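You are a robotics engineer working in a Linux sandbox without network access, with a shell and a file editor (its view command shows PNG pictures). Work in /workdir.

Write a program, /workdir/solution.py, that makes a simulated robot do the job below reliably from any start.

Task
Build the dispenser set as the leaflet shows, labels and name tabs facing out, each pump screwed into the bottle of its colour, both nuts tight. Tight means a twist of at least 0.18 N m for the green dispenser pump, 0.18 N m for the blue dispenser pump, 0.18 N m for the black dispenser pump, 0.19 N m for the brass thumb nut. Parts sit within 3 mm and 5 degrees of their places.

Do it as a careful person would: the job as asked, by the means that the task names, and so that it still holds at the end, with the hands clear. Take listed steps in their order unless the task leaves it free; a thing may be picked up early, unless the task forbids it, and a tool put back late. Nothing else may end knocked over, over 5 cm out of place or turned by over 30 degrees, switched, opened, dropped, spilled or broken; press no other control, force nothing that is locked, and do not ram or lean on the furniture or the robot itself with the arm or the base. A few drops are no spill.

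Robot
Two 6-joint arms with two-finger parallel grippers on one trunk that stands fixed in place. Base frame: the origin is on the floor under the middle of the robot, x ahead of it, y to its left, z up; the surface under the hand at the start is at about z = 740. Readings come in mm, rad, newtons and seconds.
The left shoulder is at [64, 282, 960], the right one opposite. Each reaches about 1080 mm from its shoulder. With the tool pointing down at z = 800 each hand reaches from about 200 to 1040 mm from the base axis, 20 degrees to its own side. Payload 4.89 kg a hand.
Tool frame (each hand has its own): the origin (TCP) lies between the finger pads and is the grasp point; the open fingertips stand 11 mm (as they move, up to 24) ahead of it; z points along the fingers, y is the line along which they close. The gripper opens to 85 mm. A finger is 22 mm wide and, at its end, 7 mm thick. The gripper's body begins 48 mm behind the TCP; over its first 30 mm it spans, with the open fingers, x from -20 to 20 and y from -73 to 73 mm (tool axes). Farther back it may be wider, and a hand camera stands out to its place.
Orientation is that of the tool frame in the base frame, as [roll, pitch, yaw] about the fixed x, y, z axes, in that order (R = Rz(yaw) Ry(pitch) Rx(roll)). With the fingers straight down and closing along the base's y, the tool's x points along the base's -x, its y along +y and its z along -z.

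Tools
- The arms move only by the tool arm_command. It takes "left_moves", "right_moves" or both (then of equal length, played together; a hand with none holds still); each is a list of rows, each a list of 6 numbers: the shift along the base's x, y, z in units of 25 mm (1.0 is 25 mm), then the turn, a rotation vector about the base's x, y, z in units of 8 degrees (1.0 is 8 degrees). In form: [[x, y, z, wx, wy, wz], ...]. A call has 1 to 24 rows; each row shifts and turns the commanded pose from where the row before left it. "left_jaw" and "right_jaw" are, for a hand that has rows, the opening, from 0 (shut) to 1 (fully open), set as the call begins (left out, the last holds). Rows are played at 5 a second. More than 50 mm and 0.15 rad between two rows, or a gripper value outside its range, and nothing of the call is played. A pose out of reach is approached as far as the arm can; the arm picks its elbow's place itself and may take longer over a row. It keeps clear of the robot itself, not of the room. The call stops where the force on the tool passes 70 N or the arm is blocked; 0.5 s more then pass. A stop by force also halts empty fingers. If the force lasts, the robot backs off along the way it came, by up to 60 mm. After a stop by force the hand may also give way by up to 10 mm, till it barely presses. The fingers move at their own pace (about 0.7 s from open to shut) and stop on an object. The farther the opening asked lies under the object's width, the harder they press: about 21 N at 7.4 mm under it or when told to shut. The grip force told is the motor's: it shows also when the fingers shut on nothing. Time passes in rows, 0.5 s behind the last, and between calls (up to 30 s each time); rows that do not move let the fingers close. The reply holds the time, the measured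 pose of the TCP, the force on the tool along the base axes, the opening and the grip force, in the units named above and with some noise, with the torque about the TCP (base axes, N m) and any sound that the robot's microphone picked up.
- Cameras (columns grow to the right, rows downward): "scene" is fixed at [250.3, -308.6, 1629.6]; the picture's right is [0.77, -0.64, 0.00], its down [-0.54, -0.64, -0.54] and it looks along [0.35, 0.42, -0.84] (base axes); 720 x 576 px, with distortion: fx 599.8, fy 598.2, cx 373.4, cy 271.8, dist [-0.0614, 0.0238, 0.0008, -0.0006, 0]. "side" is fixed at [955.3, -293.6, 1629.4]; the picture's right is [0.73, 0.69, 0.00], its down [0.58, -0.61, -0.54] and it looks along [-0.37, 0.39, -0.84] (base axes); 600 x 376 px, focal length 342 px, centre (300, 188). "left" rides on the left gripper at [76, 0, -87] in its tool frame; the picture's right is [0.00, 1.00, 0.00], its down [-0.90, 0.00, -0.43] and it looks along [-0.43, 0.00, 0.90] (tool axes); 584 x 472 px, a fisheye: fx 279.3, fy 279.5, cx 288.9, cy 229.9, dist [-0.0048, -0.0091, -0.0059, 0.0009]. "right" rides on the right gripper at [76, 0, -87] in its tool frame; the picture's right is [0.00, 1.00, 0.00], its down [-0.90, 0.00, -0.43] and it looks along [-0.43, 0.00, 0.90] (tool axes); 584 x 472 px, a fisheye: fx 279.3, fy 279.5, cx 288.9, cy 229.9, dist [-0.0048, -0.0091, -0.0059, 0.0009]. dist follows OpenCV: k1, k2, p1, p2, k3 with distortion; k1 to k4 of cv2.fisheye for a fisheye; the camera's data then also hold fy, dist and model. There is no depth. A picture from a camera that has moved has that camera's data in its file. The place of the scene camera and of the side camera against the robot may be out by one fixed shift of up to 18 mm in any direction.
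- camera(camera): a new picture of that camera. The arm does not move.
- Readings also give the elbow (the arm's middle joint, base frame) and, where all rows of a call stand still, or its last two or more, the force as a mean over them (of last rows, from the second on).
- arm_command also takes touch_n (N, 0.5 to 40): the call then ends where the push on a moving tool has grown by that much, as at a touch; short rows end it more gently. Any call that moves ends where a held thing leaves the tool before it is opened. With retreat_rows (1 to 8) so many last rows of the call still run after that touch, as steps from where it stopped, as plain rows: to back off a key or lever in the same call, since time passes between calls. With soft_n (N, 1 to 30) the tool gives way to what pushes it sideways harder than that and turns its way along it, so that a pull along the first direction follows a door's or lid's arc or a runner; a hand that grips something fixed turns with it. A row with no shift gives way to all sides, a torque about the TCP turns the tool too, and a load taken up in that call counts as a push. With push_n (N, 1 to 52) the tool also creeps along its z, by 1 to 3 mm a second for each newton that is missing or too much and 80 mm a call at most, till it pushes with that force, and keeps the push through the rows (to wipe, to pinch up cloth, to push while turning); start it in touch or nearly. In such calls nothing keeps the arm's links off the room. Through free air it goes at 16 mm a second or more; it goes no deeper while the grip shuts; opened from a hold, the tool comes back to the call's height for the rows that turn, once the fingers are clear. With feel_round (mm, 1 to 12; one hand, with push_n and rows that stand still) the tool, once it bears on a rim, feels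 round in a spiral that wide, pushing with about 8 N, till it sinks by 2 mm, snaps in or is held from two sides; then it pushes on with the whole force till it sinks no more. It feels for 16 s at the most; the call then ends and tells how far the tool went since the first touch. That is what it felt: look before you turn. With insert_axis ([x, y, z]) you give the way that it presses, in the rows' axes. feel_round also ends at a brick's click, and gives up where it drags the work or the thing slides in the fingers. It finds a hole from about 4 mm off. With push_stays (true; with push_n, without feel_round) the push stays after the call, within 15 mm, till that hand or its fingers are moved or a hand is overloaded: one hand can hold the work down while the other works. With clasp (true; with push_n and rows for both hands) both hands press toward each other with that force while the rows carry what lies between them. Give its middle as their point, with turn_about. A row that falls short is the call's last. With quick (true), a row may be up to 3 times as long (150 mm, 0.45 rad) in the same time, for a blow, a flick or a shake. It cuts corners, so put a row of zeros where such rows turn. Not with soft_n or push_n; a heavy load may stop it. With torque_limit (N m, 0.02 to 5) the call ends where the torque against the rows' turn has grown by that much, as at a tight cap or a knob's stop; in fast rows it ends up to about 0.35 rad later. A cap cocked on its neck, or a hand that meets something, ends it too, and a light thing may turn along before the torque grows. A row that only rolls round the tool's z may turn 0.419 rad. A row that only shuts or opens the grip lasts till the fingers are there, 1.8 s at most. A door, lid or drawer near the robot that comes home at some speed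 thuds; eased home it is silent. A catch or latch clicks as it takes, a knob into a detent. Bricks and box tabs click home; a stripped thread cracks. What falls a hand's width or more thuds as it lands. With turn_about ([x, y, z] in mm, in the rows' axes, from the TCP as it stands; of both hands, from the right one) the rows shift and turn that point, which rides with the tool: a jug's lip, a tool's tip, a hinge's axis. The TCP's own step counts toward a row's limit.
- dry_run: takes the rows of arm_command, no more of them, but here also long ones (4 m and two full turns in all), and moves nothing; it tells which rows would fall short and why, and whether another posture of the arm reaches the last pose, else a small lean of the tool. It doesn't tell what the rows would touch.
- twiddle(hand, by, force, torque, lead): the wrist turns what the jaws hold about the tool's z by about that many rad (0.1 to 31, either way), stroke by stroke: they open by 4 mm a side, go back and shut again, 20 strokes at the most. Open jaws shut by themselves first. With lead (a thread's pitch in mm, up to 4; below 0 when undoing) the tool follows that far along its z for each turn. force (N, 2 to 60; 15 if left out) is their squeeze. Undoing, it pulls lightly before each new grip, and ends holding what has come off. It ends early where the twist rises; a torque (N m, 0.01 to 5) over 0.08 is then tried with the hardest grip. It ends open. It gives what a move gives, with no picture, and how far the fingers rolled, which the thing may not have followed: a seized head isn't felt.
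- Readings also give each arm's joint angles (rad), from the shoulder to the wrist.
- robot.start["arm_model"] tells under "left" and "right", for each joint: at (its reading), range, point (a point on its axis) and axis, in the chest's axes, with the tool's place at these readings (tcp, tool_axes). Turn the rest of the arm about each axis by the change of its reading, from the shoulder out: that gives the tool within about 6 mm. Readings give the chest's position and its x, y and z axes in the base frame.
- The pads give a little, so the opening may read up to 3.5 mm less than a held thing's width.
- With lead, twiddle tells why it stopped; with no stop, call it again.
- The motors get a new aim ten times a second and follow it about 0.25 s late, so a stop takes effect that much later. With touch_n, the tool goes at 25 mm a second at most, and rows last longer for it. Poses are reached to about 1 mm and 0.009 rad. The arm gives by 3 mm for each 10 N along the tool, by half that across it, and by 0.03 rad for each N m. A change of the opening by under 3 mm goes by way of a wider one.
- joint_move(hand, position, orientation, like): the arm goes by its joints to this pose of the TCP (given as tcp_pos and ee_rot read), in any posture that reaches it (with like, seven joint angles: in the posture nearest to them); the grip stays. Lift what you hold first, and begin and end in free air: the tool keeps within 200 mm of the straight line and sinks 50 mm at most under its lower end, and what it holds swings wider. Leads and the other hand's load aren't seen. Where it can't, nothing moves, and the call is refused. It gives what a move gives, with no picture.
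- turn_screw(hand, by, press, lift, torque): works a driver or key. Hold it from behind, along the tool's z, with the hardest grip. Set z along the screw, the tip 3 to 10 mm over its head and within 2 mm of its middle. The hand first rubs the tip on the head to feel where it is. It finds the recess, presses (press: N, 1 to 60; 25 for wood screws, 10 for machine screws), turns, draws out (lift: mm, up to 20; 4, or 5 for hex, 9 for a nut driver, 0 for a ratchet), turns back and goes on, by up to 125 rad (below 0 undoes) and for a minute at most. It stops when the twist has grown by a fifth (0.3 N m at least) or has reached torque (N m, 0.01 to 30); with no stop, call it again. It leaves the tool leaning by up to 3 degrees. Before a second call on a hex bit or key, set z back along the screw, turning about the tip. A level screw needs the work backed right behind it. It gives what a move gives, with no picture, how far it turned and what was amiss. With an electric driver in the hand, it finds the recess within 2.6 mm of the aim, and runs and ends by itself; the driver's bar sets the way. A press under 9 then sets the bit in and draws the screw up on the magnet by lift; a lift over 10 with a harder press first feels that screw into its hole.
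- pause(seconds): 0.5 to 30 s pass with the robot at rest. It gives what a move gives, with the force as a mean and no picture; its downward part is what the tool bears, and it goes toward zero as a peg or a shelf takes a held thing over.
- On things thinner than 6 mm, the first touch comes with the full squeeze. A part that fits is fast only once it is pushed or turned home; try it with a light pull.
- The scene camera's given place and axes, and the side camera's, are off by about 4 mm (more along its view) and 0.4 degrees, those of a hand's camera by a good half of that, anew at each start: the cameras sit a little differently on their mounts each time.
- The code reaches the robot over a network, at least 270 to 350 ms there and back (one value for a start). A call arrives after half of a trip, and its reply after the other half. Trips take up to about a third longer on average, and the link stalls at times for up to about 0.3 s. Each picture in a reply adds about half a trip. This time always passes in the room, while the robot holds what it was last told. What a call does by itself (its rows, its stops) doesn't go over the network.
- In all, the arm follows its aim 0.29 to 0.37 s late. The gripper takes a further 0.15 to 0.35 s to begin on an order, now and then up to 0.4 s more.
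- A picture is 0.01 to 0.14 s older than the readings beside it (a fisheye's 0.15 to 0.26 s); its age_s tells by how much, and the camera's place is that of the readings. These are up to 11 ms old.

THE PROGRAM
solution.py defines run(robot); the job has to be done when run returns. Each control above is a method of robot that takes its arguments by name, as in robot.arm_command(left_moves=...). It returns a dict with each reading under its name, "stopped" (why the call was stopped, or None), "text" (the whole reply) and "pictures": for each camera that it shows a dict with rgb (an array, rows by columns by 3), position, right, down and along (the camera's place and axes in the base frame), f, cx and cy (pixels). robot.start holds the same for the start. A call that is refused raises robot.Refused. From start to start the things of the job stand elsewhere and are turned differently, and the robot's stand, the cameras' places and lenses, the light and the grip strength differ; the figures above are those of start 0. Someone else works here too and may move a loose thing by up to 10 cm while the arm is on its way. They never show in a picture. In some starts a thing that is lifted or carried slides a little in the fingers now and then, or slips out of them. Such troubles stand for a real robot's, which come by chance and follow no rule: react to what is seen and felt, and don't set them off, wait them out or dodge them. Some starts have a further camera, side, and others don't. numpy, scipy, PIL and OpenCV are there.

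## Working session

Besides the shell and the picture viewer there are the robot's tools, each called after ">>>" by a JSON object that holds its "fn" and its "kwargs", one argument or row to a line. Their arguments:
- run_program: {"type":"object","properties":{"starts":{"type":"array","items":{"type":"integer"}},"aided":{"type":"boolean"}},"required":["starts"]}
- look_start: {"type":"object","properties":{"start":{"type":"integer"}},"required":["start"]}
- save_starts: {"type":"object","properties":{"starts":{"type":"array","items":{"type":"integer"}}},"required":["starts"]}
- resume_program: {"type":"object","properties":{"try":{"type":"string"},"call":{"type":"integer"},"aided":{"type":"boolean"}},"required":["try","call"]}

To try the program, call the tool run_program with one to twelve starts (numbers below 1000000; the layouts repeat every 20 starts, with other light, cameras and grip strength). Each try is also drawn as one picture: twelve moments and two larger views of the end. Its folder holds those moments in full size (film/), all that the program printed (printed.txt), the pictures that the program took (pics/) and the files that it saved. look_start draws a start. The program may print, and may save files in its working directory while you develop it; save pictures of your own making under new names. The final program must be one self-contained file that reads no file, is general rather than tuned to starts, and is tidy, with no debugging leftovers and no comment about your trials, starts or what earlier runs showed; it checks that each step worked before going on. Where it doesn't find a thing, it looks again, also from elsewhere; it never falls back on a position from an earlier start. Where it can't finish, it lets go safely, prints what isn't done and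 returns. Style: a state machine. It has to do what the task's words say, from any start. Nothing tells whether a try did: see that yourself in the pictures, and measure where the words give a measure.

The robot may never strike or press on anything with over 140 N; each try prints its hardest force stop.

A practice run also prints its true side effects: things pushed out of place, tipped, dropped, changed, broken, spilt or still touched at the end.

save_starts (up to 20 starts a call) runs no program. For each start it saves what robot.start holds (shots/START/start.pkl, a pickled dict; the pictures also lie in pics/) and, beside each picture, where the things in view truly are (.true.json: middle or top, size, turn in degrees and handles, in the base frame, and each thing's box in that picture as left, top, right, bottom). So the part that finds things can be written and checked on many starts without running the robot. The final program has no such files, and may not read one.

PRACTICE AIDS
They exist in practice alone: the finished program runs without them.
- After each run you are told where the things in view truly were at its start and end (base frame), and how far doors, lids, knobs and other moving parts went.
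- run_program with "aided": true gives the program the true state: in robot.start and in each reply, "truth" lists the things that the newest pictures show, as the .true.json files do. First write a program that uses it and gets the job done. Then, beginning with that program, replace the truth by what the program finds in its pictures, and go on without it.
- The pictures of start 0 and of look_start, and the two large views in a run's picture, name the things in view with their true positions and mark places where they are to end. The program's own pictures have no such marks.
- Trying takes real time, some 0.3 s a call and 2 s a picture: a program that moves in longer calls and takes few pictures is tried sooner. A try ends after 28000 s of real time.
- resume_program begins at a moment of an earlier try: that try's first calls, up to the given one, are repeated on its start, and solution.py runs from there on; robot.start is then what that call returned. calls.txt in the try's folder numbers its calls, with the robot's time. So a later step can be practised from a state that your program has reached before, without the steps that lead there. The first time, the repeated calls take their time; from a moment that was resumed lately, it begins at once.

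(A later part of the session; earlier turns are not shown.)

```bash
cd /workdir && cat src/30_shapes.py src/40_parts.py
```

```text
# --------------------------------------------------------------------------
# Shapes. An outline is a pair: points in the plane z = 0, and their outward normals.
# --------------------------------------------------------------------------

NO_FACE = np.zeros(3)


def bearings(angles):
    angles = np.radians(angles)
    return np.c_[np.cos(angles), np.sin(angles), 0 * angles]


def oval(half_x, half_y, angles):
    """The outline of an ellipse, where its normals have these headings."""
    normals, size = bearings(angles), [half_x, half_y, 0]
    return unit(normals * size) * size, normals


def circle(radius, count):
    return oval(radius, radius, np.arange(count) * 360 / count)


def rectangle(half_x, half_y, spacing, radius=0.0):
    """The outline of a rectangle with rounded corners."""
    points, normals = [], []
    for quarter in range(4):
        half_out, half_side = np.roll([half_x, half_y], quarter)
        axes = turn(90 * quarter * Z)
        straight = half_side - radius
        count = int(np.ceil(2 * straight / spacing))
        for side in (np.arange(count) + 0.5) / count * 2 * straight - straight:
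            points.append(axes @ [half_out, side, 0])
            normals.append(axes @ X)
        count = int(round(radius * np.pi / 2 / spacing))
        for normal in bearings((np.arange(count) + 0.5) / max(count, 1) * 90):
            points.append(axes @ ([half_out - radius, straight, 0] + radius * normal))
            normals.append(axes @ normal)
    return np.array(points), np.array(normals)


def teardrop(radius, tip_x, tip_radius, droop):
    """The outline of a pump's head, which sinks a little towards its tip."""
    share = np.linspace(0.1, 0.95, 9)
    share = np.r_[np.zeros(13), share, np.ones(5), share]
    normals = bearings(np.r_[np.arange(90, 271, 15), [283] * 9, np.arange(-60, 61, 30), [77] * 9])
    radii = radius + share * (tip_radius - radius) + 2 * share * (1 - share)
    return normals * radii[:, None] + np.outer(share, tip_x * X) - np.outer(share ** 2, droop * Z), normals


def rim(outline, middle, colour):
    """The edge of an opening in a level face."""
    points, normals = outline
    return Edges(points + middle, np.cross(Z, normals), normals, Z, NO_FACE, colour)


def border(outline, z, out, colour):
    """The upper or lower edge of what is printed round an upright prism."""
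    points, normals = outline
    return Edges(points + z * Z, np.cross(Z, normals), out, normals, NO_FACE, colour)


def slab(outline, bottom, top, colour):
    """The upper and lower edges of an upright prism, as far as they bound it in a view."""
    points, normals = outline
    lower, upper = (Edges(points + z * Z, np.cross(Z, normals), normals + 0.3 * face, face, normals, colour)
                    for z, face in ((bottom, -Z), (top, Z)))
    return lower + upper


def flanks(outline, heights, colour):
    """The upright lines that bound a prism in a view."""
    normals = np.tile(bearings(np.arange(5, 360, 10)), (len(heights), 1))
    points = outline[0][(outline[0] @ normals.T).argmax(0)] + np.outer(np.repeat(heights, 36), Z)
    return Edges(points, Z, normals, normals @ turn(5 * Z), normals @ turn(-5 * Z), colour)


# The base's frame lies on the table under the middle pocket; the name tabs are on its -x side.
BASE_TOP = 32.0
POCKET_PITCH = 72.0
POST_Y = 128.0
TROUGH_X = -47.0
SLOT_X = -78.0


def base_edges(spacing):
    edges = slab(rectangle(61.9, 145.9, 2 * spacing), 0, BASE_TOP, "wood").moved(Pose(-30 * X))
    for y in (-POCKET_PITCH, 0, POCKET_PITCH):
        edges += rim(rectangle(19.85, 25.3, spacing, 16.3), [0, y, BASE_TOP], "shade")
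        edges += rim(rectangle(3.1, 27.6, spacing), [SLOT_X, y, BASE_TOP], "shade")
    return edges


# --------------------------------------------------------------------------
# The parts. A part's frame has its origin under its middle, x along its length and its label on -y.
# --------------------------------------------------------------------------

# pose: the tool in the part's frame; opening: of the fingers on their way there.
Grasp = namedtuple("Grasp", "pose width opening cost")

# pose: the part over what it rests on; yaws: the turns at which it is searched for.
Rest = namedtuple("Rest", "pose yaws")

HALF_TURN = level(0, 0, 0, 180)


def pinch(point, depth, yaw, lean, width, opening, cost=0.0):
    """A grasp at a point of the part, with the fingertips going past it by a depth."""
    pose = Pose(point, pointing_down(yaw, lean)).nudged([0, 0, depth - fingertip(width), 0, 0, 0])
    return Grasp(pose, width, opening, cost)


class Part:
    """What is known of one part. The subclasses describe each kind:

    solids   its shape
    stand    the shape of what it is stored in, with the part at the first of its rests
    rests    the ways it can rest
    core     a point of it, and how near to that its colour shows from any side
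    grain    the step in which it is searched for
    socket   how much of its foot is hidden once it is put in
    grasps   the ways to hold it
    spins    the turns that leave it the same
    draw     how far it is lifted out of where it rests
    entry    how far over where it is set on it is clear of the set
    sunk     how far over where it is set on it has found its way in
    guides   the points of it that have to find their way in
    pitch    the pitch of its thread, which runs over an angle of thread
    """

    stand = ()
    grain = 4.0
    socket = 0.0
    spins = (0,)
    draw = 22.0
    guides = ((0, 0, 0),)
    pitch, thread = 0.0, 0.0

    def __init__(self, name, colour, goal):
        self.name, self.colour, self.goal = name, colour, goal
        self.pose = None
        self.measured = False
        self.last_seen = None
        self.stored_at = None
        self.seated = False
        self.turned = 0.0
        self.tight = False
        self.finished = False
        self.skin = np.vstack([skin(solid.block(), 8) for solid in self.solids])
        self.edges, self.sunken_edges = self.edges_above(0.5), self.edges_above(self.socket)

    @property
    def set_on(self):
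        """Where it is let go of: its goal, or the start of its thread."""
        return self.goal.turned(self.thread * Z).shifted(self.pitch * self.thread / 360 * Z)

    def top(self, pose):
        return pose.at(self.skin)[:, 2].max()

    def edges_at(self, pose):
        return self.sunken_edges if length(pose.p - self.goal.p) < 6 else self.edges

    def likely(self, places, rest, views):
        """Those of the places over which most views show the part's colour."""
        point, radius = self.core
        cores = places + rest.at(point)
        shown = np.array([view.shows(cores, 0.6 * self.grain) for view in views])
        votes = (shown & np.array([view.gaps(cores, self.colour) <= radius for view in views])).sum(0)
        return places[(votes >= 2) & (votes > 0.4 * shown.sum(0))]

    def right_way_round(self, pose, views):
        """The pose or its half turn, whichever has the label where the views show it."""
        return pose

    def lose(self, where):
        self.pose, self.last_seen = None, where
        self.measured = self.seated = False


class Bottle(Part):
    BAND = (24.8, 19.6)
    solids = (Solid(24.5, 19, (0, 106), 18), Solid(13, 13, (106, 128), 13))
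    rests = (Rest(Pose(), (0, 60, 120)),)
    core = ((0, 0, 84), 22)
    grasps = [pinch([0, 0, 82 + abs(lean) / 6], 8, yaw, lean, 38, opening, abs(lean - 2) + (58 - opening))
              for yaw in (0, 180) for lean in range(-48, 49, 12) for opening in (58, 48)]
    entry, sunk = 31.0, 8.0

    def edges_above(self, z):
        band = oval(*self.BAND, np.arange(0, 360, 7.5))
        return (border(band, 88.3, Z, self.colour) + border(band, 79.8, -Z, self.colour)
                + flanks(band, (81, 84, 87), self.colour))

    def stripe(self):
        """The lower edge of the stripe that heads the label."""
        return border(oval(*self.BAND, np.arange(-135, -44, 7.5)), 74.3, -Z, self.colour)

    def labelled_edges(self):
        """The band and the label's stripe, whose ends tell the bottle's yaw."""
        sides = np.repeat([-1, 1], 8)
        points, normals = oval(*self.BAND, 52.5 * sides - 90)
        heights = np.outer(np.tile(np.linspace(75.4, 76.2, 8), 2), Z)
        ends = Edges(points + heights, Z, np.cross(Z, normals) * sides[:, None], normals, NO_FACE, self.colour)
        return self.edges + self.stripe() + ends

    def right_way_round(self, pose, views):
        def evidence(way):
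            matches = [Match(self.stripe(), way, view, 2) for view in views]
            return sum(match.hits(way) - 0.2 * match.expected for match in matches)

        pose = max((pose, pose @ HALF_TURN), key=evidence)
        return Fit(self.labelled_edges(), pose, views, [2, 2, 0, 0, 0, 8], frame=pose).pose


class Bar(Part):
    solids = (Solid(143, 24, (0, 4)),)
    stand = (Solid((-107, -95), 32, (-14, 0)), Solid((95, 107), 32, (-14, 0)), Solid(100, 5, (-14, -10)))
    rests = (Rest(level(0, 0, 14), range(0, 180, 6)), Rest(Pose(), range(0, 180, 6)))
    core, grain = ((0, 0, 2), 0), 7.0
    grasps = [pinch([0, 0, 2], depth, 0, lean, 48, 64, abs(lean) + 9 - depth)
              for lean in (-15, 0, 15) for depth in (9, 0.4)]
    spins = (0, 180)
    entry, sunk = 23.0, 6.0
    guides = ((POST_Y, 0, 0), (-POST_Y, 0, 0))

    def edges_above(self, z):
        edges = slab(rectangle(142.8, 23.7, 7), 0, 4, self.colour)
        points, normals = circle(16.8, 23)
        for x in (-POCKET_PITCH, 0, POCKET_PITCH):
            edges += slab((points + x * X, -normals), 0, 4, self.colour)
        return edges

    def likely(self, places, rest, views):
        """Steel has no colour of its own, so the bar is told by its middle hole."""
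        hole = rim(circle(16.8, 12), 4 * Z, self.colour).moved(rest)
        return places[np.argsort(-contrast(hole, places, views, 4))[:150]]


class Nut(Part):
    solids = (Solid(13.5, 13.5, (0, 14), 13.5),)
    rests = (Rest(Pose(), (0,)),)
    core = ((0, 0, 10), 5)
    grasps = [pinch([0, 0, 7], depth, 0, lean, 27, opening, abs(lean) + (43 - opening))
              for lean, depth in ((0, 4), (-15, 2.5), (15, 2.5), (-28, 0), (28, 0)) for opening in (43, 35)]
    spins = range(0, 360, 10)
    entry, sunk = 10.0, 3.0
    pitch, thread = 1.0, 2160.0
    turning, turning_yaws = pinch([0, 0, 7], 3.5, 0, 0, 27, 37), range(0, 360, 30)

    def edges_above(self, z):
        return slab(circle(12.8, 36), 3.9, 13.8, self.colour) + flanks(circle(12.8, 72), (6, 9, 12), self.colour)


class Pump(Part):
    """Its frame lies under the collar, with x along the nozzle."""

    solids = (Solid(14, 14, (0, 17), 14), Solid(8, 8, (17, 33), 8), Solid(10, 10, (33, 48), 10),
              Solid((0, 32), 5, (38, 48), 4), Solid(2.5, 2.5, (-108, 0), 2.5))
    stand = (Solid(29, 36, (-115, 0)), Solid(45, 36, (-115, -111)))
    rests = (Rest(level(0, 0, 115), range(0, 360, 20)),)
    core = ((0, 0, 8), 9)
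    grasps = [pinch([0, 0, 9], depth, yaw, lean, 28, 41, abs(lean)) for yaw in (0, 180)
              for lean, depth in ((0, 3.5), (-12, 3.5), (12, 3.5), (-22, 3), (22, 3), (-32, 1.5), (32, 1.5))]
    draw, entry, sunk = 125.0, 127.0, 5.0
    pitch, thread = 3.0, 536.0
    turning, turning_yaws = pinch([0, 0, 9], 3.5, 0, 0, 28, 39), (0, 180)

    def edges_above(self, z):
        return (slab(circle(13.6, 36), 1.6, 15.2, self.colour) + flanks(circle(13.6, 72), (4, 8, 12), self.colour)
                + slab(teardrop(8.9, 26.5, 3.1, 2), 43.5, 46.7, self.colour))


class Trough(Part):
    solids = (Solid(110, 18, (0, 2.5)), Solid((-110, -107), 18, (0, 16)), Solid((107, 110), 18, (0, 16)),
              Solid(110, (-18, -15), (0, 16)), Solid(110, (15, 18), (0, 16)))
    rests = (Rest(Pose(), range(0, 180, 6)),)
    core, grain, socket = ((0, 0, 8), 16), 7.0, 6.0
    grasps = [pinch([108.6, 0, 12], 3.4, yaw, 18, 3, 20) for yaw in (90, 270)]
    spins = (0, 180)
    entry, sunk = 13.0, 2.5
    guides = ((110, 0, 0), (-110, 0, 0))

    def edges_above(self, z):
        return slab(rectangle(109.7, 17.7, 4), z, 14.9, self.colour)


class Tab(Part):
    solids = (Solid(27, 2.5, (0, 28)),)
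    stand = (Solid(36, 20, (-5, 9)),)
    rests = (Rest(level(0, 0, 5), range(-180, 0, 12)),)
    core, socket = ((0, 0, 19), 5), 8.5
    grasps = [pinch([0, 0, 20], depth, 90, lean, 54, 68, abs(lean - 15))
              for lean, depth in ((15, 6), (22, 5), (30, 4), (0, 8))]
    entry, sunk = 14.0, 5.0

    def edges_above(self, z):
        return (slab(rectangle(26.6, 2.55, 3), z, 27.3, self.colour)
                + flanks((corners((-26.6, 26.6), (-2.5, 2.5), [0]), None), (13, 16, 19, 22, 25), self.colour))

    def edges_at(self, pose):
        return self.sunken_edges if pose.tilt < 20 else self.edges

    def right_way_round(self, pose, views):
        sights = [unit(pose.inv().at(view.pose.p))[1] for view in views]
        index = np.argmax(np.abs(sights))
        view, side = views[index], np.sign(sights[index])
        if abs(sights[index]) < 0.4:
            return pose
        rows = corners(np.arange(-20, 20, 0.5), [2.5 * side], (17.5, 19, 20.5))
        grey = sample(view.smooth, view.project(pose.at(rows))).mean(1).reshape(-1, 3)
        lettered = (grey - cv2.blur(grey, (1, 15))).std() > 0.035 * (grey.mean() + 0.05)
        return pose if lettered == (side < 0) else pose @ HALF_TURN


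def leaflet_parts(base):
    """All parts with their goals, in the order of the leaflet."""
    def goal(x, y, z):
        return base @ level(x, y, z, -90)

    row = (("black", -POCKET_PITCH), ("blue", 0), ("green", POCKET_PITCH))
    return ([Bottle(f"{colour} bottle", colour, goal(0, y, 6)) for colour, y in row]
            + [Bar("locking bar", "steel", goal(0, 0, 114))]
            + [Nut(f"{side} nut", "brass", goal(0, y, 118)) for side, y in (("left", POST_Y), ("right", -POST_Y))]
            + [Pump(f"{colour} pump", colour, goal(0, y, 120)) for colour, y in row]
            + [Trough("drip trough", "black", goal(TROUGH_X, 0, 26))]
            + [Tab(f"{colour} name tab", colour, goal(SLOT_X, y, 22)) for colour, y in row])
```

```bash
cd /workdir && cat src/50_arm.py src/60_bench.py
```

```text
# --------------------------------------------------------------------------
# One arm with its gripper and camera
# --------------------------------------------------------------------------

ROLL_LIMIT = 170.0

Posture = namedtuple("Posture", "spare fold bearing roll joints")


class Setback(Exception):
    """A step did not go as it should."""


class Arm:
    def __init__(self, robot, side):
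        self.robot, self.side = robot, side
        self.reply = robot.start
        self.offset = np.zeros(3)
        self.aim = self.pose
        self.mount = Mount()
        self.outward = 1 if side == "left" else -1
        self.parking = Pose([380, 600 * self.outward, 1080], pointing_down())
        model = robot.start["arm_model"][side]
        points, axes = np.array(model["point"]), np.array(model["axis"])
        self.shoulder = np.array(robot.start["chest position"]) + points[0]
        self.wrist_offset = (points[6] - points[0]) @ axes[1]
        self.wrist_link = abs((points[6] - points[5]) @ axes[5])
        self.hand_length = abs((model["tcp"] - points[5]) @ axes[6])
        self.full_stretch = length(np.cross(np.diff(points[[1, 3, 4]], axis=0), axes[1])).sum()

    def reading(self, name):
        return np.array(self.reply[f"{self.side}_{name}"], float)

    @property
    def pose(self):
        axes = Rotation.from_euler("xyz", self.reading("ee_rot")).as_matrix()
        return Pose(self.reading("tcp_pos") + self.offset, axes)

    @property
    def opening(self):
        return float(self.reading("width"))

    def calibrate(self, views):
        """Find by how much the readings of the tool's place are off against the places of its camera."""
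        own = [view for view in views if view.mount is self.mount]
        terms = np.vstack([np.c_[view.tool.R, X, Y] for view in own])
        *_, x, y = np.linalg.lstsq(terms, np.concatenate([view.stated.p - view.tool.p for view in own]), rcond=None)[0]
        self.offset += [x, y, 0]
        self.aim = self.aim.shifted([x, y, 0])

    def posture(self, pose):
        """For a tool pose: how much further the arm could stretch and fold, the heading of its plane,
        how far the last joint is from the middle of its range, and the joints' places from the shoulder out."""
        pointing = pose.R[:, 2]
        wrist = pose.p - self.hand_length * pointing - self.shoulder
        bearing = heading(wrist) - np.degrees(np.arcsin(np.clip(self.wrist_offset / length(wrist[:2]), -1, 1)))
        across = turn(bearing * Z) @ Y
        link = unit(np.cross(pointing, across))
        bend = wrist - self.wrist_link * link
        forearm_end = bend - self.wrist_offset * across
        stretch = length(forearm_end)
        rise = np.sqrt(max(self.full_stretch ** 2 - stretch ** 2, 0)) / 2
        elbow = 0.53 * forearm_end + rise * np.cross(forearm_end / stretch, across)
        roll = heading([-pose.R[:, 0] @ link, -pose.R[:, 1] @ link])
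        joints = self.shoulder + np.array([np.zeros(3), elbow, forearm_end, bend, wrist])
        fold = min(stretch - 165, forearm_end @ np.cross(across, Z) - 85)
        return Posture(self.full_stretch - stretch, fold, bearing, roll, joints)

    def strain(self, pose):
        """How awkward a pose is for the arm; endless if it is out of reach."""
        spare, fold, _, roll, _ = self.posture(pose)
        if min(spare, fold) < 14 or abs(roll) > ROLL_LIMIT - 5 or pose.R[2, 2] > -0.45:
            return np.inf
        return 0.2 * max(60 - min(spare, fold), 0) + 0.02 * abs(roll)

    def reaches(self, pose):
        return self.strain(pose) < np.inf

    def within_reach(self, pose):
        """The pose, drawn in or pushed out as far as the arm needs it."""
        for _ in range(4):
            spare, fold, bearing, _, _ = self.posture(pose)
            if min(spare, fold) >= 6:
                break
            pose = pose.shifted((min(spare - 6, 0) - min(fold - 6, 0)) * turn(bearing * Z) @ X)
        return pose

    def limbs(self, pose):
        """Balls that cover the arm down to the wrist."""
        joints = self.posture(pose).joints
        return balls(np.vstack([np.linspace(a, b, count) for a, b, count in zip(joints, joints[1:], (8, 8, 4, 3))]), 72)

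    def split(self, pose):
        """The tool's yaw, counted within the wrist's range, and its lean as a rotation vector."""
        _, _, z, w = Rotation.from_matrix(pose.R @ pointing_down()).as_quat()
        posture = self.posture(pose)
        near = posture.bearing + posture.roll
        yaw = near + wrap(2 * np.degrees(np.arctan2(z, w)) - near)
        return yaw, turn_of(turn(-yaw * Z) @ pose.R @ pointing_down())

    def line(self, start, end, speed):
        """The poses of the rows from one pose to another; fast lines ease in and out."""
        (yaw_a, lean_a), (yaw_b, lean_b) = self.split(start), self.split(end)
        angle = np.hypot(yaw_b - yaw_a, length(lean_b - lean_a))
        count = int(np.ceil(max(length(end.p - start.p) / (speed / 5), angle / 7.5, 1)))
        steps = np.r_[0.35, 0.7, np.ones(count - 2), 0.7, 0.35] if count > 2 and speed > 50 else np.ones(count)
        shares = np.cumsum(steps) / steps.sum()
        axes = [turn((yaw_a + share * (yaw_b - yaw_a)) * Z) @ turn(lean_a + share * (lean_b - lean_a)) @ pointing_down()
                for share in shares]
        return [self.within_reach(Pose(start.p + share * (end.p - start.p), R)) for share, R in zip(shares, axes)]

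    def play(self, poses, opening=None, **options):
        """Move through these poses, one to a row. Gives the reason of a stop, or None."""
        if opening is not None:
            options[f"{self.side}_jaw"] = float(np.clip(opening / FULL_OPENING, 0, 1))
        for first in range(0, len(poses), 24):
            track = [self.aim] + poses[first:first + 24]
            rows = [np.r_[(b.p - a.p) / 25, turn_of(b.R @ a.R.T) / 8].round(6).tolist()
                    for a, b in zip(track, track[1:])]
            self.reply = self.robot.arm_command(**{f"{self.side}_moves": rows}, **options)
            yields = "push_n" in options
            stop = self.reply["stopped"]
            if not stop and not yields and length(self.pose.p - track[-1].p) > 8:
                stop = "short of its aim"
            self.aim = self.pose if stop or yields else track[-1]
            if stop:
                return stop
        return None

    def move(self, *targets, speed=220, opening=None):
        """Move through free air."""
        track = [self.aim, *targets]
        legs = [(a, b) for a, b in zip(track, track[1:]) if length(a.step_to(b)) > 0.01] or [track[:2]]
        stop = self.play([pose for a, b in legs for pose in self.line(a, b, speed)], opening)
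        if stop:
            raise Setback(f"the {self.side} arm was {stop}")

    def settle(self, target, points=((0, 0, 0),), within=0.4):
        """Correct the aim till these points of the tool frame stand over their places.

        The arm ignores tiny moves, so each correction rides on a small hop.
        """
        for attempt in range(6):
            miss = (target.at(points) - self.pose.at(points)) * [1, 1, 0]
            if length(miss).max() < within + 0.06 * attempt:
                break
            gain = 0.8 if attempt == 0 else 0.5
            aim = self.aim.shifted(gain * miss.mean(0))
            if len(points) > 1:
                aim = aim.turned(0.5 * turn_of(target.R @ self.pose.R.T) * Z, aim.at(points).mean(0))
            self.play([aim.shifted(3 * Z), aim, aim])

    def feel(self, shift, force, speed=15):
        """Move by a shift, or till something pushes back. Tells whether it did."""
        return self.play(self.line(self.aim, self.aim.shifted(shift), speed), touch_n=force) is not None

    def twist(self, angle, step=23.5, pitch=0.0, rest=0, **options):
        """Turn clockwise about the vertical, following a thread. Gives the reason of a stop, or None."""
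        angles = np.linspace(0, angle, int(abs(angle) / step) + 2)[1:]
        poses = [self.aim.turned(-part * Z).shifted(-pitch * part / 360 * Z) for part in angles]
        return self.play(poses + rest * poses[-1:], **options)

    def grip(self, opening):
        """Set the fingers and wait till they stand."""
        self.play([self.aim] * 3, opening)
        return self.opening

    def torque(self, readings=3):
        """The mean twist against turning clockwise, in N m."""
        total = 0.0
        for _ in range(readings):
            self.reply = self.robot.pause(seconds=0.5)
            total += self.reading("ft_torque")[2]
        return total / readings

    def look(self):
        self.reply = self.robot.pause(seconds=0.5)
        self.aim = self.aim.nudged(0.5 * self.aim.step_to(self.pose))
        picture = self.robot.camera(camera=self.side)["pictures"][self.side]
        return View(picture, self.mount, self.pose, self.opening)


# --------------------------------------------------------------------------
# The bench: what stands where, and how a hand gets past it
# --------------------------------------------------------------------------

Transfer = namedtuple("Transfer", "arm grasp source target")

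LETTING_GO = 6

# In the base's frame: the table, the base, its posts, the wall, and the neighbours' things on both sides.
TABLE = Solid(2000, 2000, (-100, 0))
PLINTH = Solid((-92, 32), 146, (0, BASE_TOP))
FIXTURES = (TABLE, PLINTH,
            *(Solid(radius, radius, (0, top), radius, level(0, y, 0))
              for y in (-POST_Y, POST_Y) for radius, top in ((6, 114), (3, 130))),
            Solid((300, 500), 2000, 2000),
            Solid((-150, 300), (480, 2000), (0, 110)), Solid((-250, 300), (-2000, -490), (0, 40)))
WORK_AREA = ((-350, 170), (-500, 460))


class Bench:
    def __init__(self, base, arms):
        self.base, self.arms = base, arms
        self.table = base.p[2]
        self.parts = leaflet_parts(base)
        self.fixtures = [solid.moved(base) for solid in FIXTURES]

    def partner(self, part, kind):
        return next(other for other in self.parts if isinstance(other, kind) and other.colour == part.colour)

    def leaflets(self):
        """The row of leaning leaflets behind the base, with a gap wherever a part has stood in it."""
        places = [self.base.inv().at(part.stored_at.p) for part in self.parts if part.stored_at]
        cuts = [-900] + [y + side for y in sorted(y for x, y, _ in places if x > 90) for side in (-85, 85)] + [900]
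        frame = self.base @ Pose([70, 0, 0], turn(30 * Y))
        return [Solid((-4, 150), span, (0, 320), 0, frame) for span in zip(cuts[::2], cuts[1::2]) if span[0] < span[1]]

    def solids(self, without=None, in_its_turn=False):
        """All that is in the way but for one part, now or when that part's turn has come."""
        solids = self.fixtures + self.leaflets()
        built = self.parts[:self.parts.index(without)] if in_its_turn else ()
        for part in self.parts:
            pose = part.goal if part in built and not part.seated else part.pose
            if part.stored_at:
                solids += [solid.moved(part.stored_at) for solid in part.stand]
            if pose and part is not without:
                solids += [solid.moved(pose) for solid in part.solids]
        return solids

    def room(self, arm, tool, hand, solids, enough):
        """How far an arm, with these balls for its hand, keeps off the solids and the other arm."""
        other = self.arms[arm is self.arms[0]]
        limbs, hand = arm.limbs(tool), np.c_[tool.at(hand[:, :3]), hand[:, 3]]
        own = np.vstack([limbs, balls(hand[::20, :3], 20)])
        foreign = np.vstack([other.limbs(other.parking), balls([other.parking.at(-80 * Z)], 125)])
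        apart = (length(own[:, None, :3] - foreign[:, :3]) - own[:, 3:] - foreign[:, 3]).min()
        return min(apart, clearance(hand, solids, enough), clearance(limbs[8:], solids, enough))

    def can_descend(self, arm, tool, opening, rise, solids):
        """Whether the hand can come straight down to a pose from that far above it."""
        poses = [tool.shifted(z * Z) for z in np.linspace(0, rise, int(rise / 15) + 2)]
        return (arm.reaches(poses[0]) and arm.reaches(poses[-1])
                and all(self.room(arm, pose, hand_balls(opening), solids, 1.0) >= 0 for pose in poses))

    def route(self, arm, target, hand, solids, lowest):
        """Poses to move through: up, across at the least height that is clear, and down."""
        start = arm.aim
        first = max(start.p[2], target.p[2], self.table + lowest)
        for wanted in (14.0, 7.0, 2.0):
            for height, back in itertools.product(np.arange(first, max(first, self.table + 380) + 1, 20), (0, 70)):
                up, over = start.at_height(height), target.at_height(height)
                track = [up, up.shifted(-back * X), over.shifted(-back * X), over] if back else [up, over]
                poses = (pose for a, b in zip(track, track[1:]) for pose in arm.line(a, b, 75))
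                if all(self.room(arm, pose, hand, solids, wanted)
                       >= min(wanted, 0.3 * length(pose.p - up.p), 0.3 * length(pose.p - over.p)) for pose in poses):
                    return track + [target]
        raise Setback(f"the {arm.side} hand has no clear way")

    def lookout(self, arm, point, distance, bearing, slant):
        """A free pose from which a point is seen about as asked, and how much had to be conceded."""
        solids = self.solids()
        ways = itertools.product((1, 0.75, 0.5), (0, 12), (0, 40, 80))
        for conceded, (share, flatter, further) in enumerate(ways):
            tool = viewpoint(point, distance + further, share * bearing, slant + flatter)
            if arm.reaches(tool) and self.room(arm, tool, hand_balls(85), solids, 15) >= 15:
                return tool, conceded
        return None, 30

    def transfer(self, part, pose, target, entry, solids):
        """The easiest way to take a part from a pose to a target, or None."""
        around = solids + [solid.moved(pose) for solid in part.solids]
        choices = []
        for arm, grasp in itertools.product(self.arms, part.grasps):
            ends = [sorted(((arm.strain(spun @ grasp.pose), spun) for spun in
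                            (end @ level(0, 0, 0, spin) for spin in part.spins)), key=lambda pair: pair[0])
                    for end in (pose, target)]
            choices.append((grasp.cost + ends[0][0][0] + ends[1][0][0], arm, grasp, *ends))
        for cost, arm, grasp, sources, targets in sorted(choices, key=lambda choice: choice[0]):
            if cost == np.inf:
                break
            takes = (source for _, source in sources
                     if self.can_descend(arm, source @ grasp.pose, grasp.opening, part.draw + 50, around))
            puts = (end for _, end in targets if self.can_descend(
                arm, end.shifted(2.5 * Z) @ grasp.pose, grasp.width + LETTING_GO, max(entry + 12, 55), solids))
            for source, end in zip(takes, puts):
                return Transfer(arm, grasp, source, end)
        return None

    def can_take(self, part, pose, solids):
        return self.transfer(part, pose, pose, 0, solids) is not None

    def delivery(self, part, pose):
        """The way to take a part, in its turn, from a pose straight to the set, or None."""
        return self.transfer(part, pose, part.set_on, part.entry, self.solids(part, in_its_turn=True))

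    def spare_spots(self, part):
        """Poses in which a part can be set down for a while: in its stand, or on the table with room around it."""
        if part.stand:
            yield from (part.stored_at @ way for way in (Pose(), HALF_TURN) if part.stored_at)
            return
        solids = self.solids(part)[1:]
        for point in disc(np.array([-200.0, 0, 0]), 350, 30):
            for yaw in (-90, -135, -45, 180, 0, 135, 45, 90)[:max(8 // len(part.spins), 1)]:
                spot = self.base @ level(*point, yaw)
                if -270 < point[0] < 0 and clearance(balls(spot.at(part.skin[::3]), 0), solids, 25) >= 25:
                    yield spot

    def detour(self, part):
        """The way to take a part to a spare spot from which it can be delivered, or None."""
        solids = self.solids(part)
        if self.can_take(part, part.pose, solids):
            for spot in itertools.islice(self.spare_spots(part), 32):
                transfer = self.transfer(part, part.pose, spot, part.draw, solids)
                if transfer and self.delivery(part, spot):
                    return transfer
        return None

    def would_be_hemmed_in(self, part):
        """Whether a part has to be moved aside before the parts ahead of it go in."""
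        return bool(part.pose and not part.seated
                    and not self.can_take(part, part.pose, self.solids(part, in_its_turn=True)) and self.detour(part))
```

```bash
cd /workdir && cat src/70_finding.py src/80_job.py
```

```text
# --------------------------------------------------------------------------
# Finding the parts in pictures
# --------------------------------------------------------------------------

def fit_level(part, guess, views, reaches=(6, 4, 2.5, 2)):
    """A part fitted where it rests: it may only have slid and turned."""
    return Fit(part.edges_at(guess), guess, views, [4, 4, 0, 0, 0, 0 if isinstance(part, Nut) else 10], reaches)


def fit_free(part, guess, views, play=1.0):
    """A part fitted in all directions; play scales how far it may be from the guess."""
    spread = play * np.array([3, 3, 3, 3, 3, 0 if isinstance(part, Nut) else 8])
    return Fit(part.edges_at(guess), guess, views, spread, (8, 5, 3, 2, 2), frame=guess)


def sightings(bench, part, views):
    """Where the views seem to show a loose part, as fits, the most convincing first."""
    grid = bench.base.at(corners(*(np.arange(*span, part.grain) for span in WORK_AREA), [0]))
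    taken = [solid.moved(other.pose) for other in bench.parts if other.pose and other is not part
             for solid in other.solids]
    fits = []
    for rest, yaws in part.rests:
        places = part.likely(grid, rest, views)
        for solid in taken:
            places = places[solid.distance(places + rest.at(part.core[0])) > 11]
        for guess in search(part.edges_at(rest)[::int(part.grain) // 2 + 1], places, rest, yaws, views, 0.6 * part.grain, 4):
            near = [view for view in views if view.shows(guess.at(part.core[0]), 0.7 * part.grain)]
            turns = np.array([0, -0.5, 0.5]) * (yaws[1] - yaws[0]) if len(yaws) > 1 else [0]
            if len(near) > 1:
                tries = [fit_level(part, guess.turned(angle * Z), near) for angle in turns]
                fits.append(max(tries, key=lambda fit: fit.quality))
    return sorted((fit for fit in fits if fit.best_quality > 0.45), key=lambda fit: -fit.best_quality)


def measure(part, guess, views):
    """The pose of a part from close views of it, or None if they don't show it near the guess."""
    fit = fit_level(part, guess, views, (10, 7, 4, 2.5, 2))
    free = fit_free(part, fit.pose, views)
    if free.quality > fit.quality + 0.12:
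        fit = free
    if fit.best_quality < 0.6 or fit.doubt[:2].max() > 1.5:
        return None
    return part.right_way_round(fit.pose, views)


def hold_in(view, part, hold):
    """How a part sits in the fingers: as it was taken, unless the view clearly shows that it slid."""
    pose = view.tool @ hold
    fit = Fit(part.edges, pose, [view], [3, 1, 3, 1, 4, 1], (12, 8, 5, 3, 2, 2), frame=view.tool @ Pose(15 * Z))
    match, = fit.matches
    if fit.quality < 0.6 or fit.expected < 15:
        return hold
    slide = abs(match.misses(pose)) * length(pose.at(match.point) - view.pose.p) / view.focal[0]
    return view.tool.inv() @ fit.pose if np.percentile(slide, 75) > 1.8 else hold


# --------------------------------------------------------------------------
# The job, as a state machine
# --------------------------------------------------------------------------

TIGHT_NM = 0.28
BOTTLE_PLAY = 26.0
OVER_ALL_PARTS = 195.0
MOST_SETBACKS = 8

# In the base's frame: (point, distance, bearing, slant) of the looks over the bench, and
# (x, y, z, yaw, lean) of the hand for the close looks at the base, which also calibrate the cameras.
SURVEY_LOOKS = {"left": (((-90, 300, 70), 300, 0, 42), ((-250, 240, 70), 300, -135, 40),
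                         ((-190, 290, 70), 300, 75, 42), ((-10, 310, 70), 300, 85, 42)),
                "right": (((-80, -370, 0), 340, 20, 15), ((-210, -260, 0), 330, 0, 15),
                          ((-190, 0, 0), 310, 0, 15), ((-60, -280, 60), 280, -70, 25))}
BASE_LOOKS = ((-30, 60, 230, 35, 10), (-30, 0, 170, 0, 25), (-45, 0, 80, 75, 0), (-45, 0, 80, 0, 0),
              (-45, 0, 80, -75, 0))
SEARCH_SPOTS = ((-200, 0), (-200, 280), (-200, -280), (0, 290), (0, -290), (-30, 0))


class State(enum.Enum):
    SURVEY = enum.auto()
    CHOOSE = enum.auto()
    FIND = enum.auto()
    PICK = enum.auto()
    PLACE = enum.auto()
    CHECK = enum.auto()
    SCREW = enum.auto()
    STRAIGHTEN = enum.auto()
    REVIEW = enum.auto()
    RECOVER = enum.auto()
    END = enum.auto()


class Job:
    """Each state is a method of its name, which gives the next state. A setback leads to RECOVER."""

    def __init__(self, robot):
        self.robot = robot
        self.arms = (Arm(robot, "left"), Arm(robot, "right"))
        self.arm = self.arms[1]
        self.bench = None
        self.part = None
        self.transfer = None
        self.hold = None
        self.reviewed = False
        self.setbacks = Counter()

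    def run(self):
        state = State.SURVEY
        while state is not State.END:
            try:
                state = self.step(state)
            except (Setback, self.robot.Refused) as trouble:
                print(f"{state.name}: {trouble}")
                self.setbacks[self.part] += 1
                state = State.RECOVER if self.setbacks[self.part] <= MOST_SETBACKS else State.END
        self.finish()

    def step(self, state):
        return getattr(self, state.name.lower())()

    # ---- moving and looking ----

    def use(self, arm):
        """One arm works at a time, while the other waits out of the way."""
        if arm is not self.arm:
            self.travel(self.arm.parking)
            self.arm = arm

    def travel(self, target, opening=None):
        """An empty hand goes over all parts, in case one has been moved; a load is carried low."""
        arm, load = self.arm, self.part if self.hold else None
        hand = [hand_balls(round(width)) for width in (arm.opening, opening) if width is not None]
        if load:
            hand.append(balls(self.hold.at(load.skin), 0))
        lowest = OVER_ALL_PARTS if not load and length((target.p - arm.aim.p)[:2]) > 60 else 0
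        route = self.bench.route(arm, target, np.vstack(hand), self.bench.solids(load), lowest)
        if opening is not None and route[0].p[2] > arm.aim.p[2] + 5:
            arm.move(route.pop(0))
        arm.move(*route, speed=150 if load else 220, opening=opening)

    def look_round(self, point, distance, slant, spread):
        """Views of a point from the robot's side, and from that far round it to the left and right."""
        plans = {arm: [self.bench.lookout(arm, point, distance, side * spread, slant) for side in (-1, 0, 1)]
                 for arm in self.arms}
        self.use(min(self.arms, key=lambda arm: sum(conceded for _, conceded in plans[arm]) - 8 * (arm is self.arm)))
        views = []
        for tool, _ in plans[self.arm]:
            if tool:
                self.travel(tool, FULL_OPENING)
                views.append(self.arm.look())
        return views

    def holding(self, width):
        return self.arm.opening > 1 and -3.6 < self.arm.opening - width < 2

    def let_go(self):
        arm = self.arm
        self.part.pose, self.hold = arm.pose @ self.hold, None
        arm.grip(arm.opening + LETTING_GO)
        self.rise()

    def rise(self):
        """Lift the open hand clear of the part."""
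        arm = self.arm
        arm.move(arm.aim.at_height(max(self.over(arm.aim).p[2], arm.aim.p[2] + 10)), speed=80)

    def over(self, tool):
        """The pose above a grasp in which the fingers are clear of the part."""
        return tool.shifted((self.part.top(self.part.pose) + 22 - tool.at(fingertip(0) * Z)[2]) * Z)

    def reach_down(self, tool):
        """Bring the open fingers down round the part, by feel."""
        arm = self.arm
        arm.feel(tool.p - arm.aim.p, 4, speed=25)
        if arm.pose.p[2] > tool.p[2] + 3:
            raise Setback(f"the fingers met something over the {self.part.name}")
        arm.settle(tool, within=0.6)

    def close_on(self, width, opening=0):
        self.arm.grip(opening)
        if not self.holding(width):
            raise Setback(f"the fingers did not close on the {self.part.name}")

    # ---- SURVEY: find the base, calibrate both hands on it, and find the parts ----

    def survey(self):
        base = self.find_base()
        self.arms[0].move(self.arms[0].parking)
        self.bench, self.arm = Bench(base, self.arms), self.arms[1]
        views, base_views = [], []
        for arm in reversed(self.arms):
            self.use(arm)
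            for point, *way in SURVEY_LOOKS[arm.side]:
                self.travel(base @ viewpoint(np.array(point, float), *way), FULL_OPENING)
                views.append(arm.look())
            for x, y, z, yaw, lean in BASE_LOOKS:
                self.travel(base @ Pose([x, y * arm.outward, z], pointing_down(yaw * arm.outward, lean)), 0)
                base_views.append(arm.look())
            arm.calibrate(views + base_views)
        fit = Fit(base_edges(5), base, base_views + views, [10, 10, 10, 0, 0, 5], (8, 6, 4, 3, 2, 2),
                  mounts=[arm.mount for arm in self.arms])
        if fit.best_quality < 0.6:
            raise Setback("the base could not be measured")
        self.bench = Bench(fit.pose, self.arms)
        self.take_stock(views)
        return State.CHOOSE

    def find_base(self):
        """The base, as seen from where the hands are or else from further to the middle."""
        views = []
        for x in (None, 560, 740):
            for arm in self.arms:
                if x:
                    arm.move(arm.aim.at_height(1080), Pose([x, 210 * arm.outward, 1080], pointing_down()))
                views.append(arm.look())
            for guess in search(base_edges(16), disc([720, 0, 740], 260, 6), Pose(), range(-8, 9, 4), views, 3.6):
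                fit = Fit(base_edges(8), guess, views, [10, 10, 0, 0, 0, 5])
                if fit.best_quality > 0.3:
                    return fit.pose
        raise Setback("the base is nowhere to be seen")

    def take_stock(self, views):
        for part in self.bench.parts:
            fits = sightings(self.bench, part, views)
            alike = [fit.pose for fit in fits if fit.best_quality > 0.65] if isinstance(part, Nut) else []
            if alike:
                self.note(part, min(alike, key=lambda pose: length(pose.p - part.goal.p)))
            elif fits:
                self.note(part, fits[0].pose)
            part.measured = bool(fits) and fits[0].best_quality > 0.65 and not isinstance(part, Bottle)

    def note(self, part, pose):
        """Keep where a part has been seen. Its stand is with it if it rests as it does there."""
        part.pose, part.last_seen = pose, pose.p
        if pose.tilt < 3 and abs(pose.p[2] - self.bench.table - part.rests[0].pose.p[2]) < 3:
            part.stored_at = pose

    # ---- CHOOSE: the next part in the leaflet's order, unless another needs seeing to first ----

    def choose(self):
        waiting = [part for part in self.bench.parts if not part.finished]
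        if not waiting:
            return State.END if self.reviewed else State.REVIEW
        missing = [part for part in waiting if not part.pose]
        ahead = waiting[1:3] if not missing and not waiting[0].seated else []
        self.part = (missing or [part for part in ahead if self.bench.would_be_hemmed_in(part)] or waiting)[0]
        return State.CHECK if self.part.seated else State.PICK if self.part.measured else State.FIND

    # ---- FIND: look closely at each place where the part seems to be ----

    def find(self):
        part = self.part
        for guess in self.guesses():
            part.pose = guess
            views = self.look_round(guess.at(part.core[0]), 200, 40 if isinstance(part, (Bottle, Tab)) else 25, 90)
            part.pose = measure(part, guess, views) if len(views) > 1 else None
            if part.pose:
                self.note(part, part.pose)
                part.measured, part.seated = True, self.sits(part, part.pose)
                return State.CHOOSE
        self.setbacks[part] += MOST_SETBACKS // 2
        raise Setback(f"the {part.name} is nowhere to be seen")

    def guesses(self):
        """Where the part is thought to be, then what is seen near its last place, then further off."""
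        part, bench = self.part, self.bench
        if part.pose:
            yield part.pose
        spots = [bench.base.at([x, y, 40]) for x, y in SEARCH_SPOTS]
        if part.last_seen is not None:
            last = np.r_[part.last_seen[:2], bench.table + 40]
            spots = [last] + sorted(spots, key=lambda spot: length(spot - last))
        for spot in spots:
            views = self.look_round(spot, 280, 35 if isinstance(part, Bottle) else 22, 70)
            if len(views) > 1:
                yield from [fit.pose for fit in sightings(bench, part, views)[:2]]

    # ---- PICK: look again from just above the part, take it and lift it out ----

    def pick(self):
        part, bench = self.part, self.bench
        its_turn = all(other.finished for other in bench.parts[:bench.parts.index(part)])
        self.transfer = (its_turn and bench.delivery(part, part.pose)) or bench.detour(part)
        if not self.transfer:
            raise Setback(f"no hand can take the {part.name}")
        arm, grasp, part.pose, _ = self.transfer
        self.use(arm)
        part.pose = self.last_look(grasp)
        tool = part.pose @ grasp.pose
        arm.move(self.over(tool).shifted(-12 * Z), speed=60)
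        self.reach_down(tool)
        self.close_on(grasp.width)
        self.hold = grasp.pose.inv().shifted(arm.pose.step_to(tool)[:3] * [1, 0, 1])
        in_the_set = length(part.pose.p - part.set_on.p) < 15
        arm.move(arm.aim.shifted((part.entry + 5 if in_the_set else part.draw) * Z), speed=60)
        return State.PLACE

    def last_look(self, grasp):
        """Go over the part and give its pose as seen from there."""
        part, arm = self.part, self.arm
        over = self.over(part.pose @ grasp.pose)
        if isinstance(part, Bottle):
            aslant = over.R[2, 0] < 0.05
            self.travel(over if aslant else self.over(Pose(part.pose.p, pointing_down(over.yaw + 180))), grasp.opening)
            fit = Fit(part.edges, part.pose, [arm.look()], [3, 3, 0, 0, 0, 0])
            seen = part.pose if fit.quality > 0.4 and length(fit.pose.p - part.pose.p) < 3 else None
            if seen and not aslant:
                self.travel(over)
        else:
            self.travel(over, grasp.opening)
            seen = measure(part, part.pose, [arm.look()])
        if not seen or length(part.pose.step_to(seen) / [6, 6, 6, 20, 20, 20]) > 1:
            raise Setback(f"the {part.name} is not where it was")
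        return seen

    # ---- PLACE: carry the part to its target, feel it in and let go ----

    def place(self):
        part, arm, target = self.part, self.arm, self.transfer.target
        for_good = length(target.p - part.set_on.p) < 1
        entry = part.entry if for_good else part.draw
        self.travel(target.shifted(max(entry + 5, 50) * Z) @ self.hold.inv())
        self.hold = hold_in(arm.look(), part, self.hold)
        if for_good and isinstance(part, Pump):
            target = Pose(np.r_[self.bench.partner(part, Bottle).pose.at(84 * Z)[:2], target.p[2]], target.R)
        self.insert(target @ self.hold.inv(), entry)
        self.let_go()
        part.pose, part.seated, part.measured, part.turned = target, for_good, False, 0.0
        return State.CHECK if for_good else State.FIND

    def insert(self, seat, entry):
        """Lower the hand to its seat. Where the part catches on a rim, lift it and try just beside."""
        part, arm = self.part, self.arm
        arm.move(seat.shifted(entry * Z), speed=60)
        if entry > 60 and arm.feel((14 - entry) * Z, 3, speed=25) and arm.pose.p[2] > seat.p[2] + 20:
            raise Setback(f"the tube of the {part.name} does not go in")
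        untried = disc(np.zeros(3), 2.6, 0.6)
        for attempt in range(12):
            spot = seat.shifted(untried[0]).at_height(arm.aim.p[2] + 4 * (attempt > 0))
            if attempt:
                arm.move(arm.aim.at_height(spot.p[2]), spot, speed=40)
            arm.settle(spot, self.hold.at(part.guides))
            arm.feel((seat.p[2] - 5 - arm.aim.p[2]) * Z, 6)
            caught = (arm.pose.p - seat.p) * [1, 1, 0]
            if attempt % 4 == 0 and arm.pose.p[2] > seat.p[2] + part.sunk and not isinstance(part, Pump):
                arm.play([arm.aim] * 3, push_n=8, feel_round=3, insert_axis=[0, 0, -1])
            if not self.holding(self.transfer.grasp.width):
                raise Setback(f"the {part.name} has slipped out")
            if arm.pose.p[2] < seat.p[2] + part.sunk:
                return
            untried = untried[1:][length(untried[1:] - caught) > 1.0]
            if not len(untried):
                break
        raise Setback(f"the {part.name} does not go in")

    # ---- CHECK: see that the part sits in its place ----

    def check(self):
        part = self.part
        views = [] if isinstance(part, Bottle) else [self.arm.look()]
        seen = self.seen_in_set(part, views) if views else None
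        if not self.sits(part, seen):
            seen = self.seen_in_set(part, views + self.look_at_set(part))
        if not self.sits(part, seen):
            later = self.bench.parts[self.bench.parts.index(part) + 1:]
            if not part.turned and (isinstance(part, (Trough, Tab)) or not any(other.seated for other in later)):
                part.lose(part.goal.p)
                part.pose = seen
            raise Setback(f"the {part.name} does not sit in its place")
        if isinstance(part, Bottle):
            part.pose = seen
        if part.thread and not part.tight:
            return State.SCREW
        if isinstance(part, Pump):
            return State.STRAIGHTEN
        if isinstance(part, Bar):
            self.measure_bottles()
        part.finished = True
        return State.CHOOSE

    def look_at_set(self, part):
        if isinstance(part, Bottle):
            return self.look_round(part.goal.at([0, 0, 70]), 200, 55, 30)
        return self.look_round(part.goal.at(part.core[0]), 200, 30, 60)

    def seen_in_set(self, part, views):
        """The pose in which the views show a part that has been put in, or None."""
        if not views:
            return None
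        fit = fit_free(part, part.pose, views, 0.25)
        if fit.best_quality < 0.4:
            return None
        return part.right_way_round(fit.pose, views) if isinstance(part, Bottle) else fit.pose

    def sits(self, part, pose):
        """Whether that is the part's place for now. A bottle's last few degrees are left to STRAIGHTEN."""
        if not pose:
            return False
        place = part.goal if part.tight else part.set_on.shifted(-part.pitch * part.turned / 360 * Z)
        askew = 0 if part.thread else abs(wrap(pose.yaw - place.yaw, 360 / len(part.spins)))
        return length(pose.p - place.p) < 3 and pose.tilt < 5 and askew < (30 if isinstance(part, Bottle) else 5)

    def measure_bottles(self):
        """The bar may have nudged the bottles, and the pumps have to hit their necks."""
        bottles = [part for part in self.bench.parts if isinstance(part, Bottle)]
        views = self.look_at_set(bottles[1])
        for bottle in bottles:
            seen = self.seen_in_set(bottle, views)
            if self.sits(bottle, seen):
                bottle.pose = seen

    # ---- SCREW: turn a nut or a pump down, stroke by stroke, till it is tight ----

    def screw(self):
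        part = self.part
        arm, grasp = self.go_over_thread(), part.turning
        slack = arm.torque()
        while part.turned < 2 * part.thread + 360:
            self.take_thread()
            first = arm.posture(arm.pose).roll
            part.tight = self.stroke(slack)
            angle = first - arm.posture(arm.pose).roll
            part.turned += angle
            height = max(part.pose.p[2] - part.pitch * angle / 360, part.goal.p[2])
            if part.tight and isinstance(part, Pump):
                arm.twist(-BOTTLE_PLAY, step=5, rest=2)
                angle -= BOTTLE_PLAY
            part.pose = part.pose.turned(-angle * Z).at_height(height)
            arm.grip(grasp.opening)
            if part.tight or isinstance(part, Pump):
                self.rise()
            if part.tight:
                return State.CHECK
        part.turned = 0.0
        raise Setback(f"the {part.name} does not get tight")

    def go_over_thread(self):
        part = self.part
        over = self.over(part.pose @ part.turning.pose)
        self.use(max(self.arms, key=lambda arm: min(arm.posture(over).spare, 30) + (arm is self.arm)))
        self.travel(self.over(self.wound_back()), part.turning.opening)
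        return self.arm

    def wound_back(self):
        """The grasp on a threaded part that leaves the wrist the most room to turn it clockwise."""
        part, arm = self.part, self.arm
        tools = [part.pose.turned(yaw * Z) @ part.turning.pose for yaw in part.turning_yaws]
        limit = ROLL_LIMIT - (2 if part.turned < part.thread - 60 else BOTTLE_PLAY + 5)
        return max((tool for tool in tools if arm.posture(tool).roll < limit), key=lambda tool: arm.posture(tool).roll)

    def take_thread(self):
        arm, tool, width = self.arm, self.wound_back(), self.part.turning.width
        arm.twist(arm.posture(arm.aim).roll - arm.posture(tool).roll)
        if arm.aim.p[2] > tool.p[2] + 3:
            self.reach_down(tool)
        else:
            arm.play([arm.aim.at_height(tool.p[2])])
        self.close_on(width, width - 9)

    def stroke(self, slack):
        """Turn the held part as far as the wrist goes, slowly near its seat. Tells whether it got tight."""
        part, arm = self.part, self.arm

        def left():
            return arm.posture(arm.aim).roll + ROLL_LIMIT

        if part.turned == 0:
            arm.play([arm.aim.shifted(-1.2 * Z)])
        end = arm.posture(arm.aim).roll - (part.thread - 70 - part.turned)
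        for _ in range(40):
            if left() < 4 or arm.reading("ft_torque")[2] - slack > 0.1:
                break
            free = min(arm.posture(arm.aim).roll - end, left())
            if free > 5:
                stop = arm.twist(free, pitch=part.pitch, rest=2, torque_limit=0.15)
            else:
                stop = arm.twist(min(left(), 60), step=3, pitch=part.pitch, rest=2, torque_limit=0.1)
            if stop and left() > 7:
                arm.twist(4, step=2.1, rest=2)
        for _ in range(int(left() / 2.5)):
            arm.twist(2.5, rest=2)
            if arm.reading("ft_torque")[2] - slack > TIGHT_NM - 0.03 and arm.torque() - slack > TIGHT_NM:
                return True
        return False

    # ---- STRAIGHTEN: a bottle turns along with its pump, so turn its label back to the front ----

    def straighten(self):
        pump = self.part
        bottle = self.bench.partner(pump, Bottle)
        for _ in range(4):
            seen = self.seen_in_set(bottle, self.look_at_set(bottle))
            if not seen:
                break
            bottle.pose = seen
            askew = wrap(seen.yaw - bottle.goal.yaw)
            if abs(askew) < 2.5:
                pump.finished = True
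                return State.CHOOSE
            angle = np.clip(askew, -BOTTLE_PLAY, BOTTLE_PLAY)
            arm = self.go_over_thread()
            self.take_thread()
            arm.twist(angle, step=3, rest=2)
            pump.pose = pump.pose.turned(-angle * Z)
            arm.grip(pump.turning.opening)
            self.rise()
        raise Setback(f"the label of the {bottle.name} does not face out")

    # ---- REVIEW: look the whole set over, and check again what seems amiss ----

    def review(self):
        views = self.look_round(self.bench.base.at([-30, 0, 70]), 250, 45, 35)
        self.reviewed = True
        for part in self.bench.parts:
            seen = self.seen_in_set(part, views)
            if not self.sits(part, seen):
                part.finished = False
            elif isinstance(part, Bottle) and abs(wrap(seen.yaw - part.goal.yaw)) > 3.5:
                self.bench.partner(part, Pump).finished = False
        return State.CHOOSE

    # ---- RECOVER: back off, and try again with a fresh look ----

    def recover(self):
        arm, part = self.arm, self.part
        if not part:
            arm.move(arm.aim.at_height(arm.parking.p[2]), arm.parking)
            return State.SURVEY
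        if self.hold and arm.grip(0) and self.holding(self.transfer.grasp.width):
            clear = (self.transfer.target @ self.hold.inv()).p[2] + part.entry + 5
            arm.move(arm.aim.at_height(max(clear, arm.aim.p[2] + 5)), speed=40)
            if self.setbacks[part] % 2 == 0:
                self.aim_at_spare_spot()
            return State.PLACE
        if self.hold:
            part.lose((arm.pose @ self.hold).p)
            self.hold = None
        part.measured = False
        arm.grip(arm.opening + LETTING_GO)
        arm.move(arm.aim.at_height(max(arm.aim.p[2], self.bench.table + OVER_ALL_PARTS)), speed=80)
        return State.CHOOSE

    def aim_at_spare_spot(self):
        """Have the held part set down, so that it can be taken anew."""
        part, solids = self.part, self.bench.solids(self.part)
        opening = self.transfer.grasp.width + LETTING_GO
        for spot in itertools.islice(self.bench.spare_spots(part), 100):
            for way in (spot @ level(0, 0, 0, spin) for spin in part.spins):
                if self.bench.can_descend(self.arm, way.shifted(2.5 * Z) @ self.hold.inv(), opening, 60, solids):
                    self.transfer = self.transfer._replace(target=way)
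                    return

    # ---- the end: empty hands, out of the way, and a word on what is left ----

    def finish(self):
        for deed in (self.put_load_down, self.withdraw) if self.bench else ():
            try:
                deed()
            except (Setback, self.robot.Refused) as trouble:
                print(f"END: {trouble}")
        left = [part.name for part in self.bench.parts if not part.finished] if self.bench else ["everything"]
        print(f"Not done: {', '.join(left)}." if left else "The dispenser set is built.")

    def put_load_down(self):
        if self.hold:
            self.aim_at_spare_spot()
            self.travel(self.transfer.target.shifted((self.part.draw + 10) * Z) @ self.hold.inv())

    def withdraw(self):
        arm = self.arm
        if self.hold:
            arm.feel((self.bench.table - arm.aim.p[2]) * Z, 4, speed=25)
            self.let_go()
        arm.grip(arm.opening + LETTING_GO)
        self.travel(arm.parking)


def run(robot):
    Job(robot).run()
```

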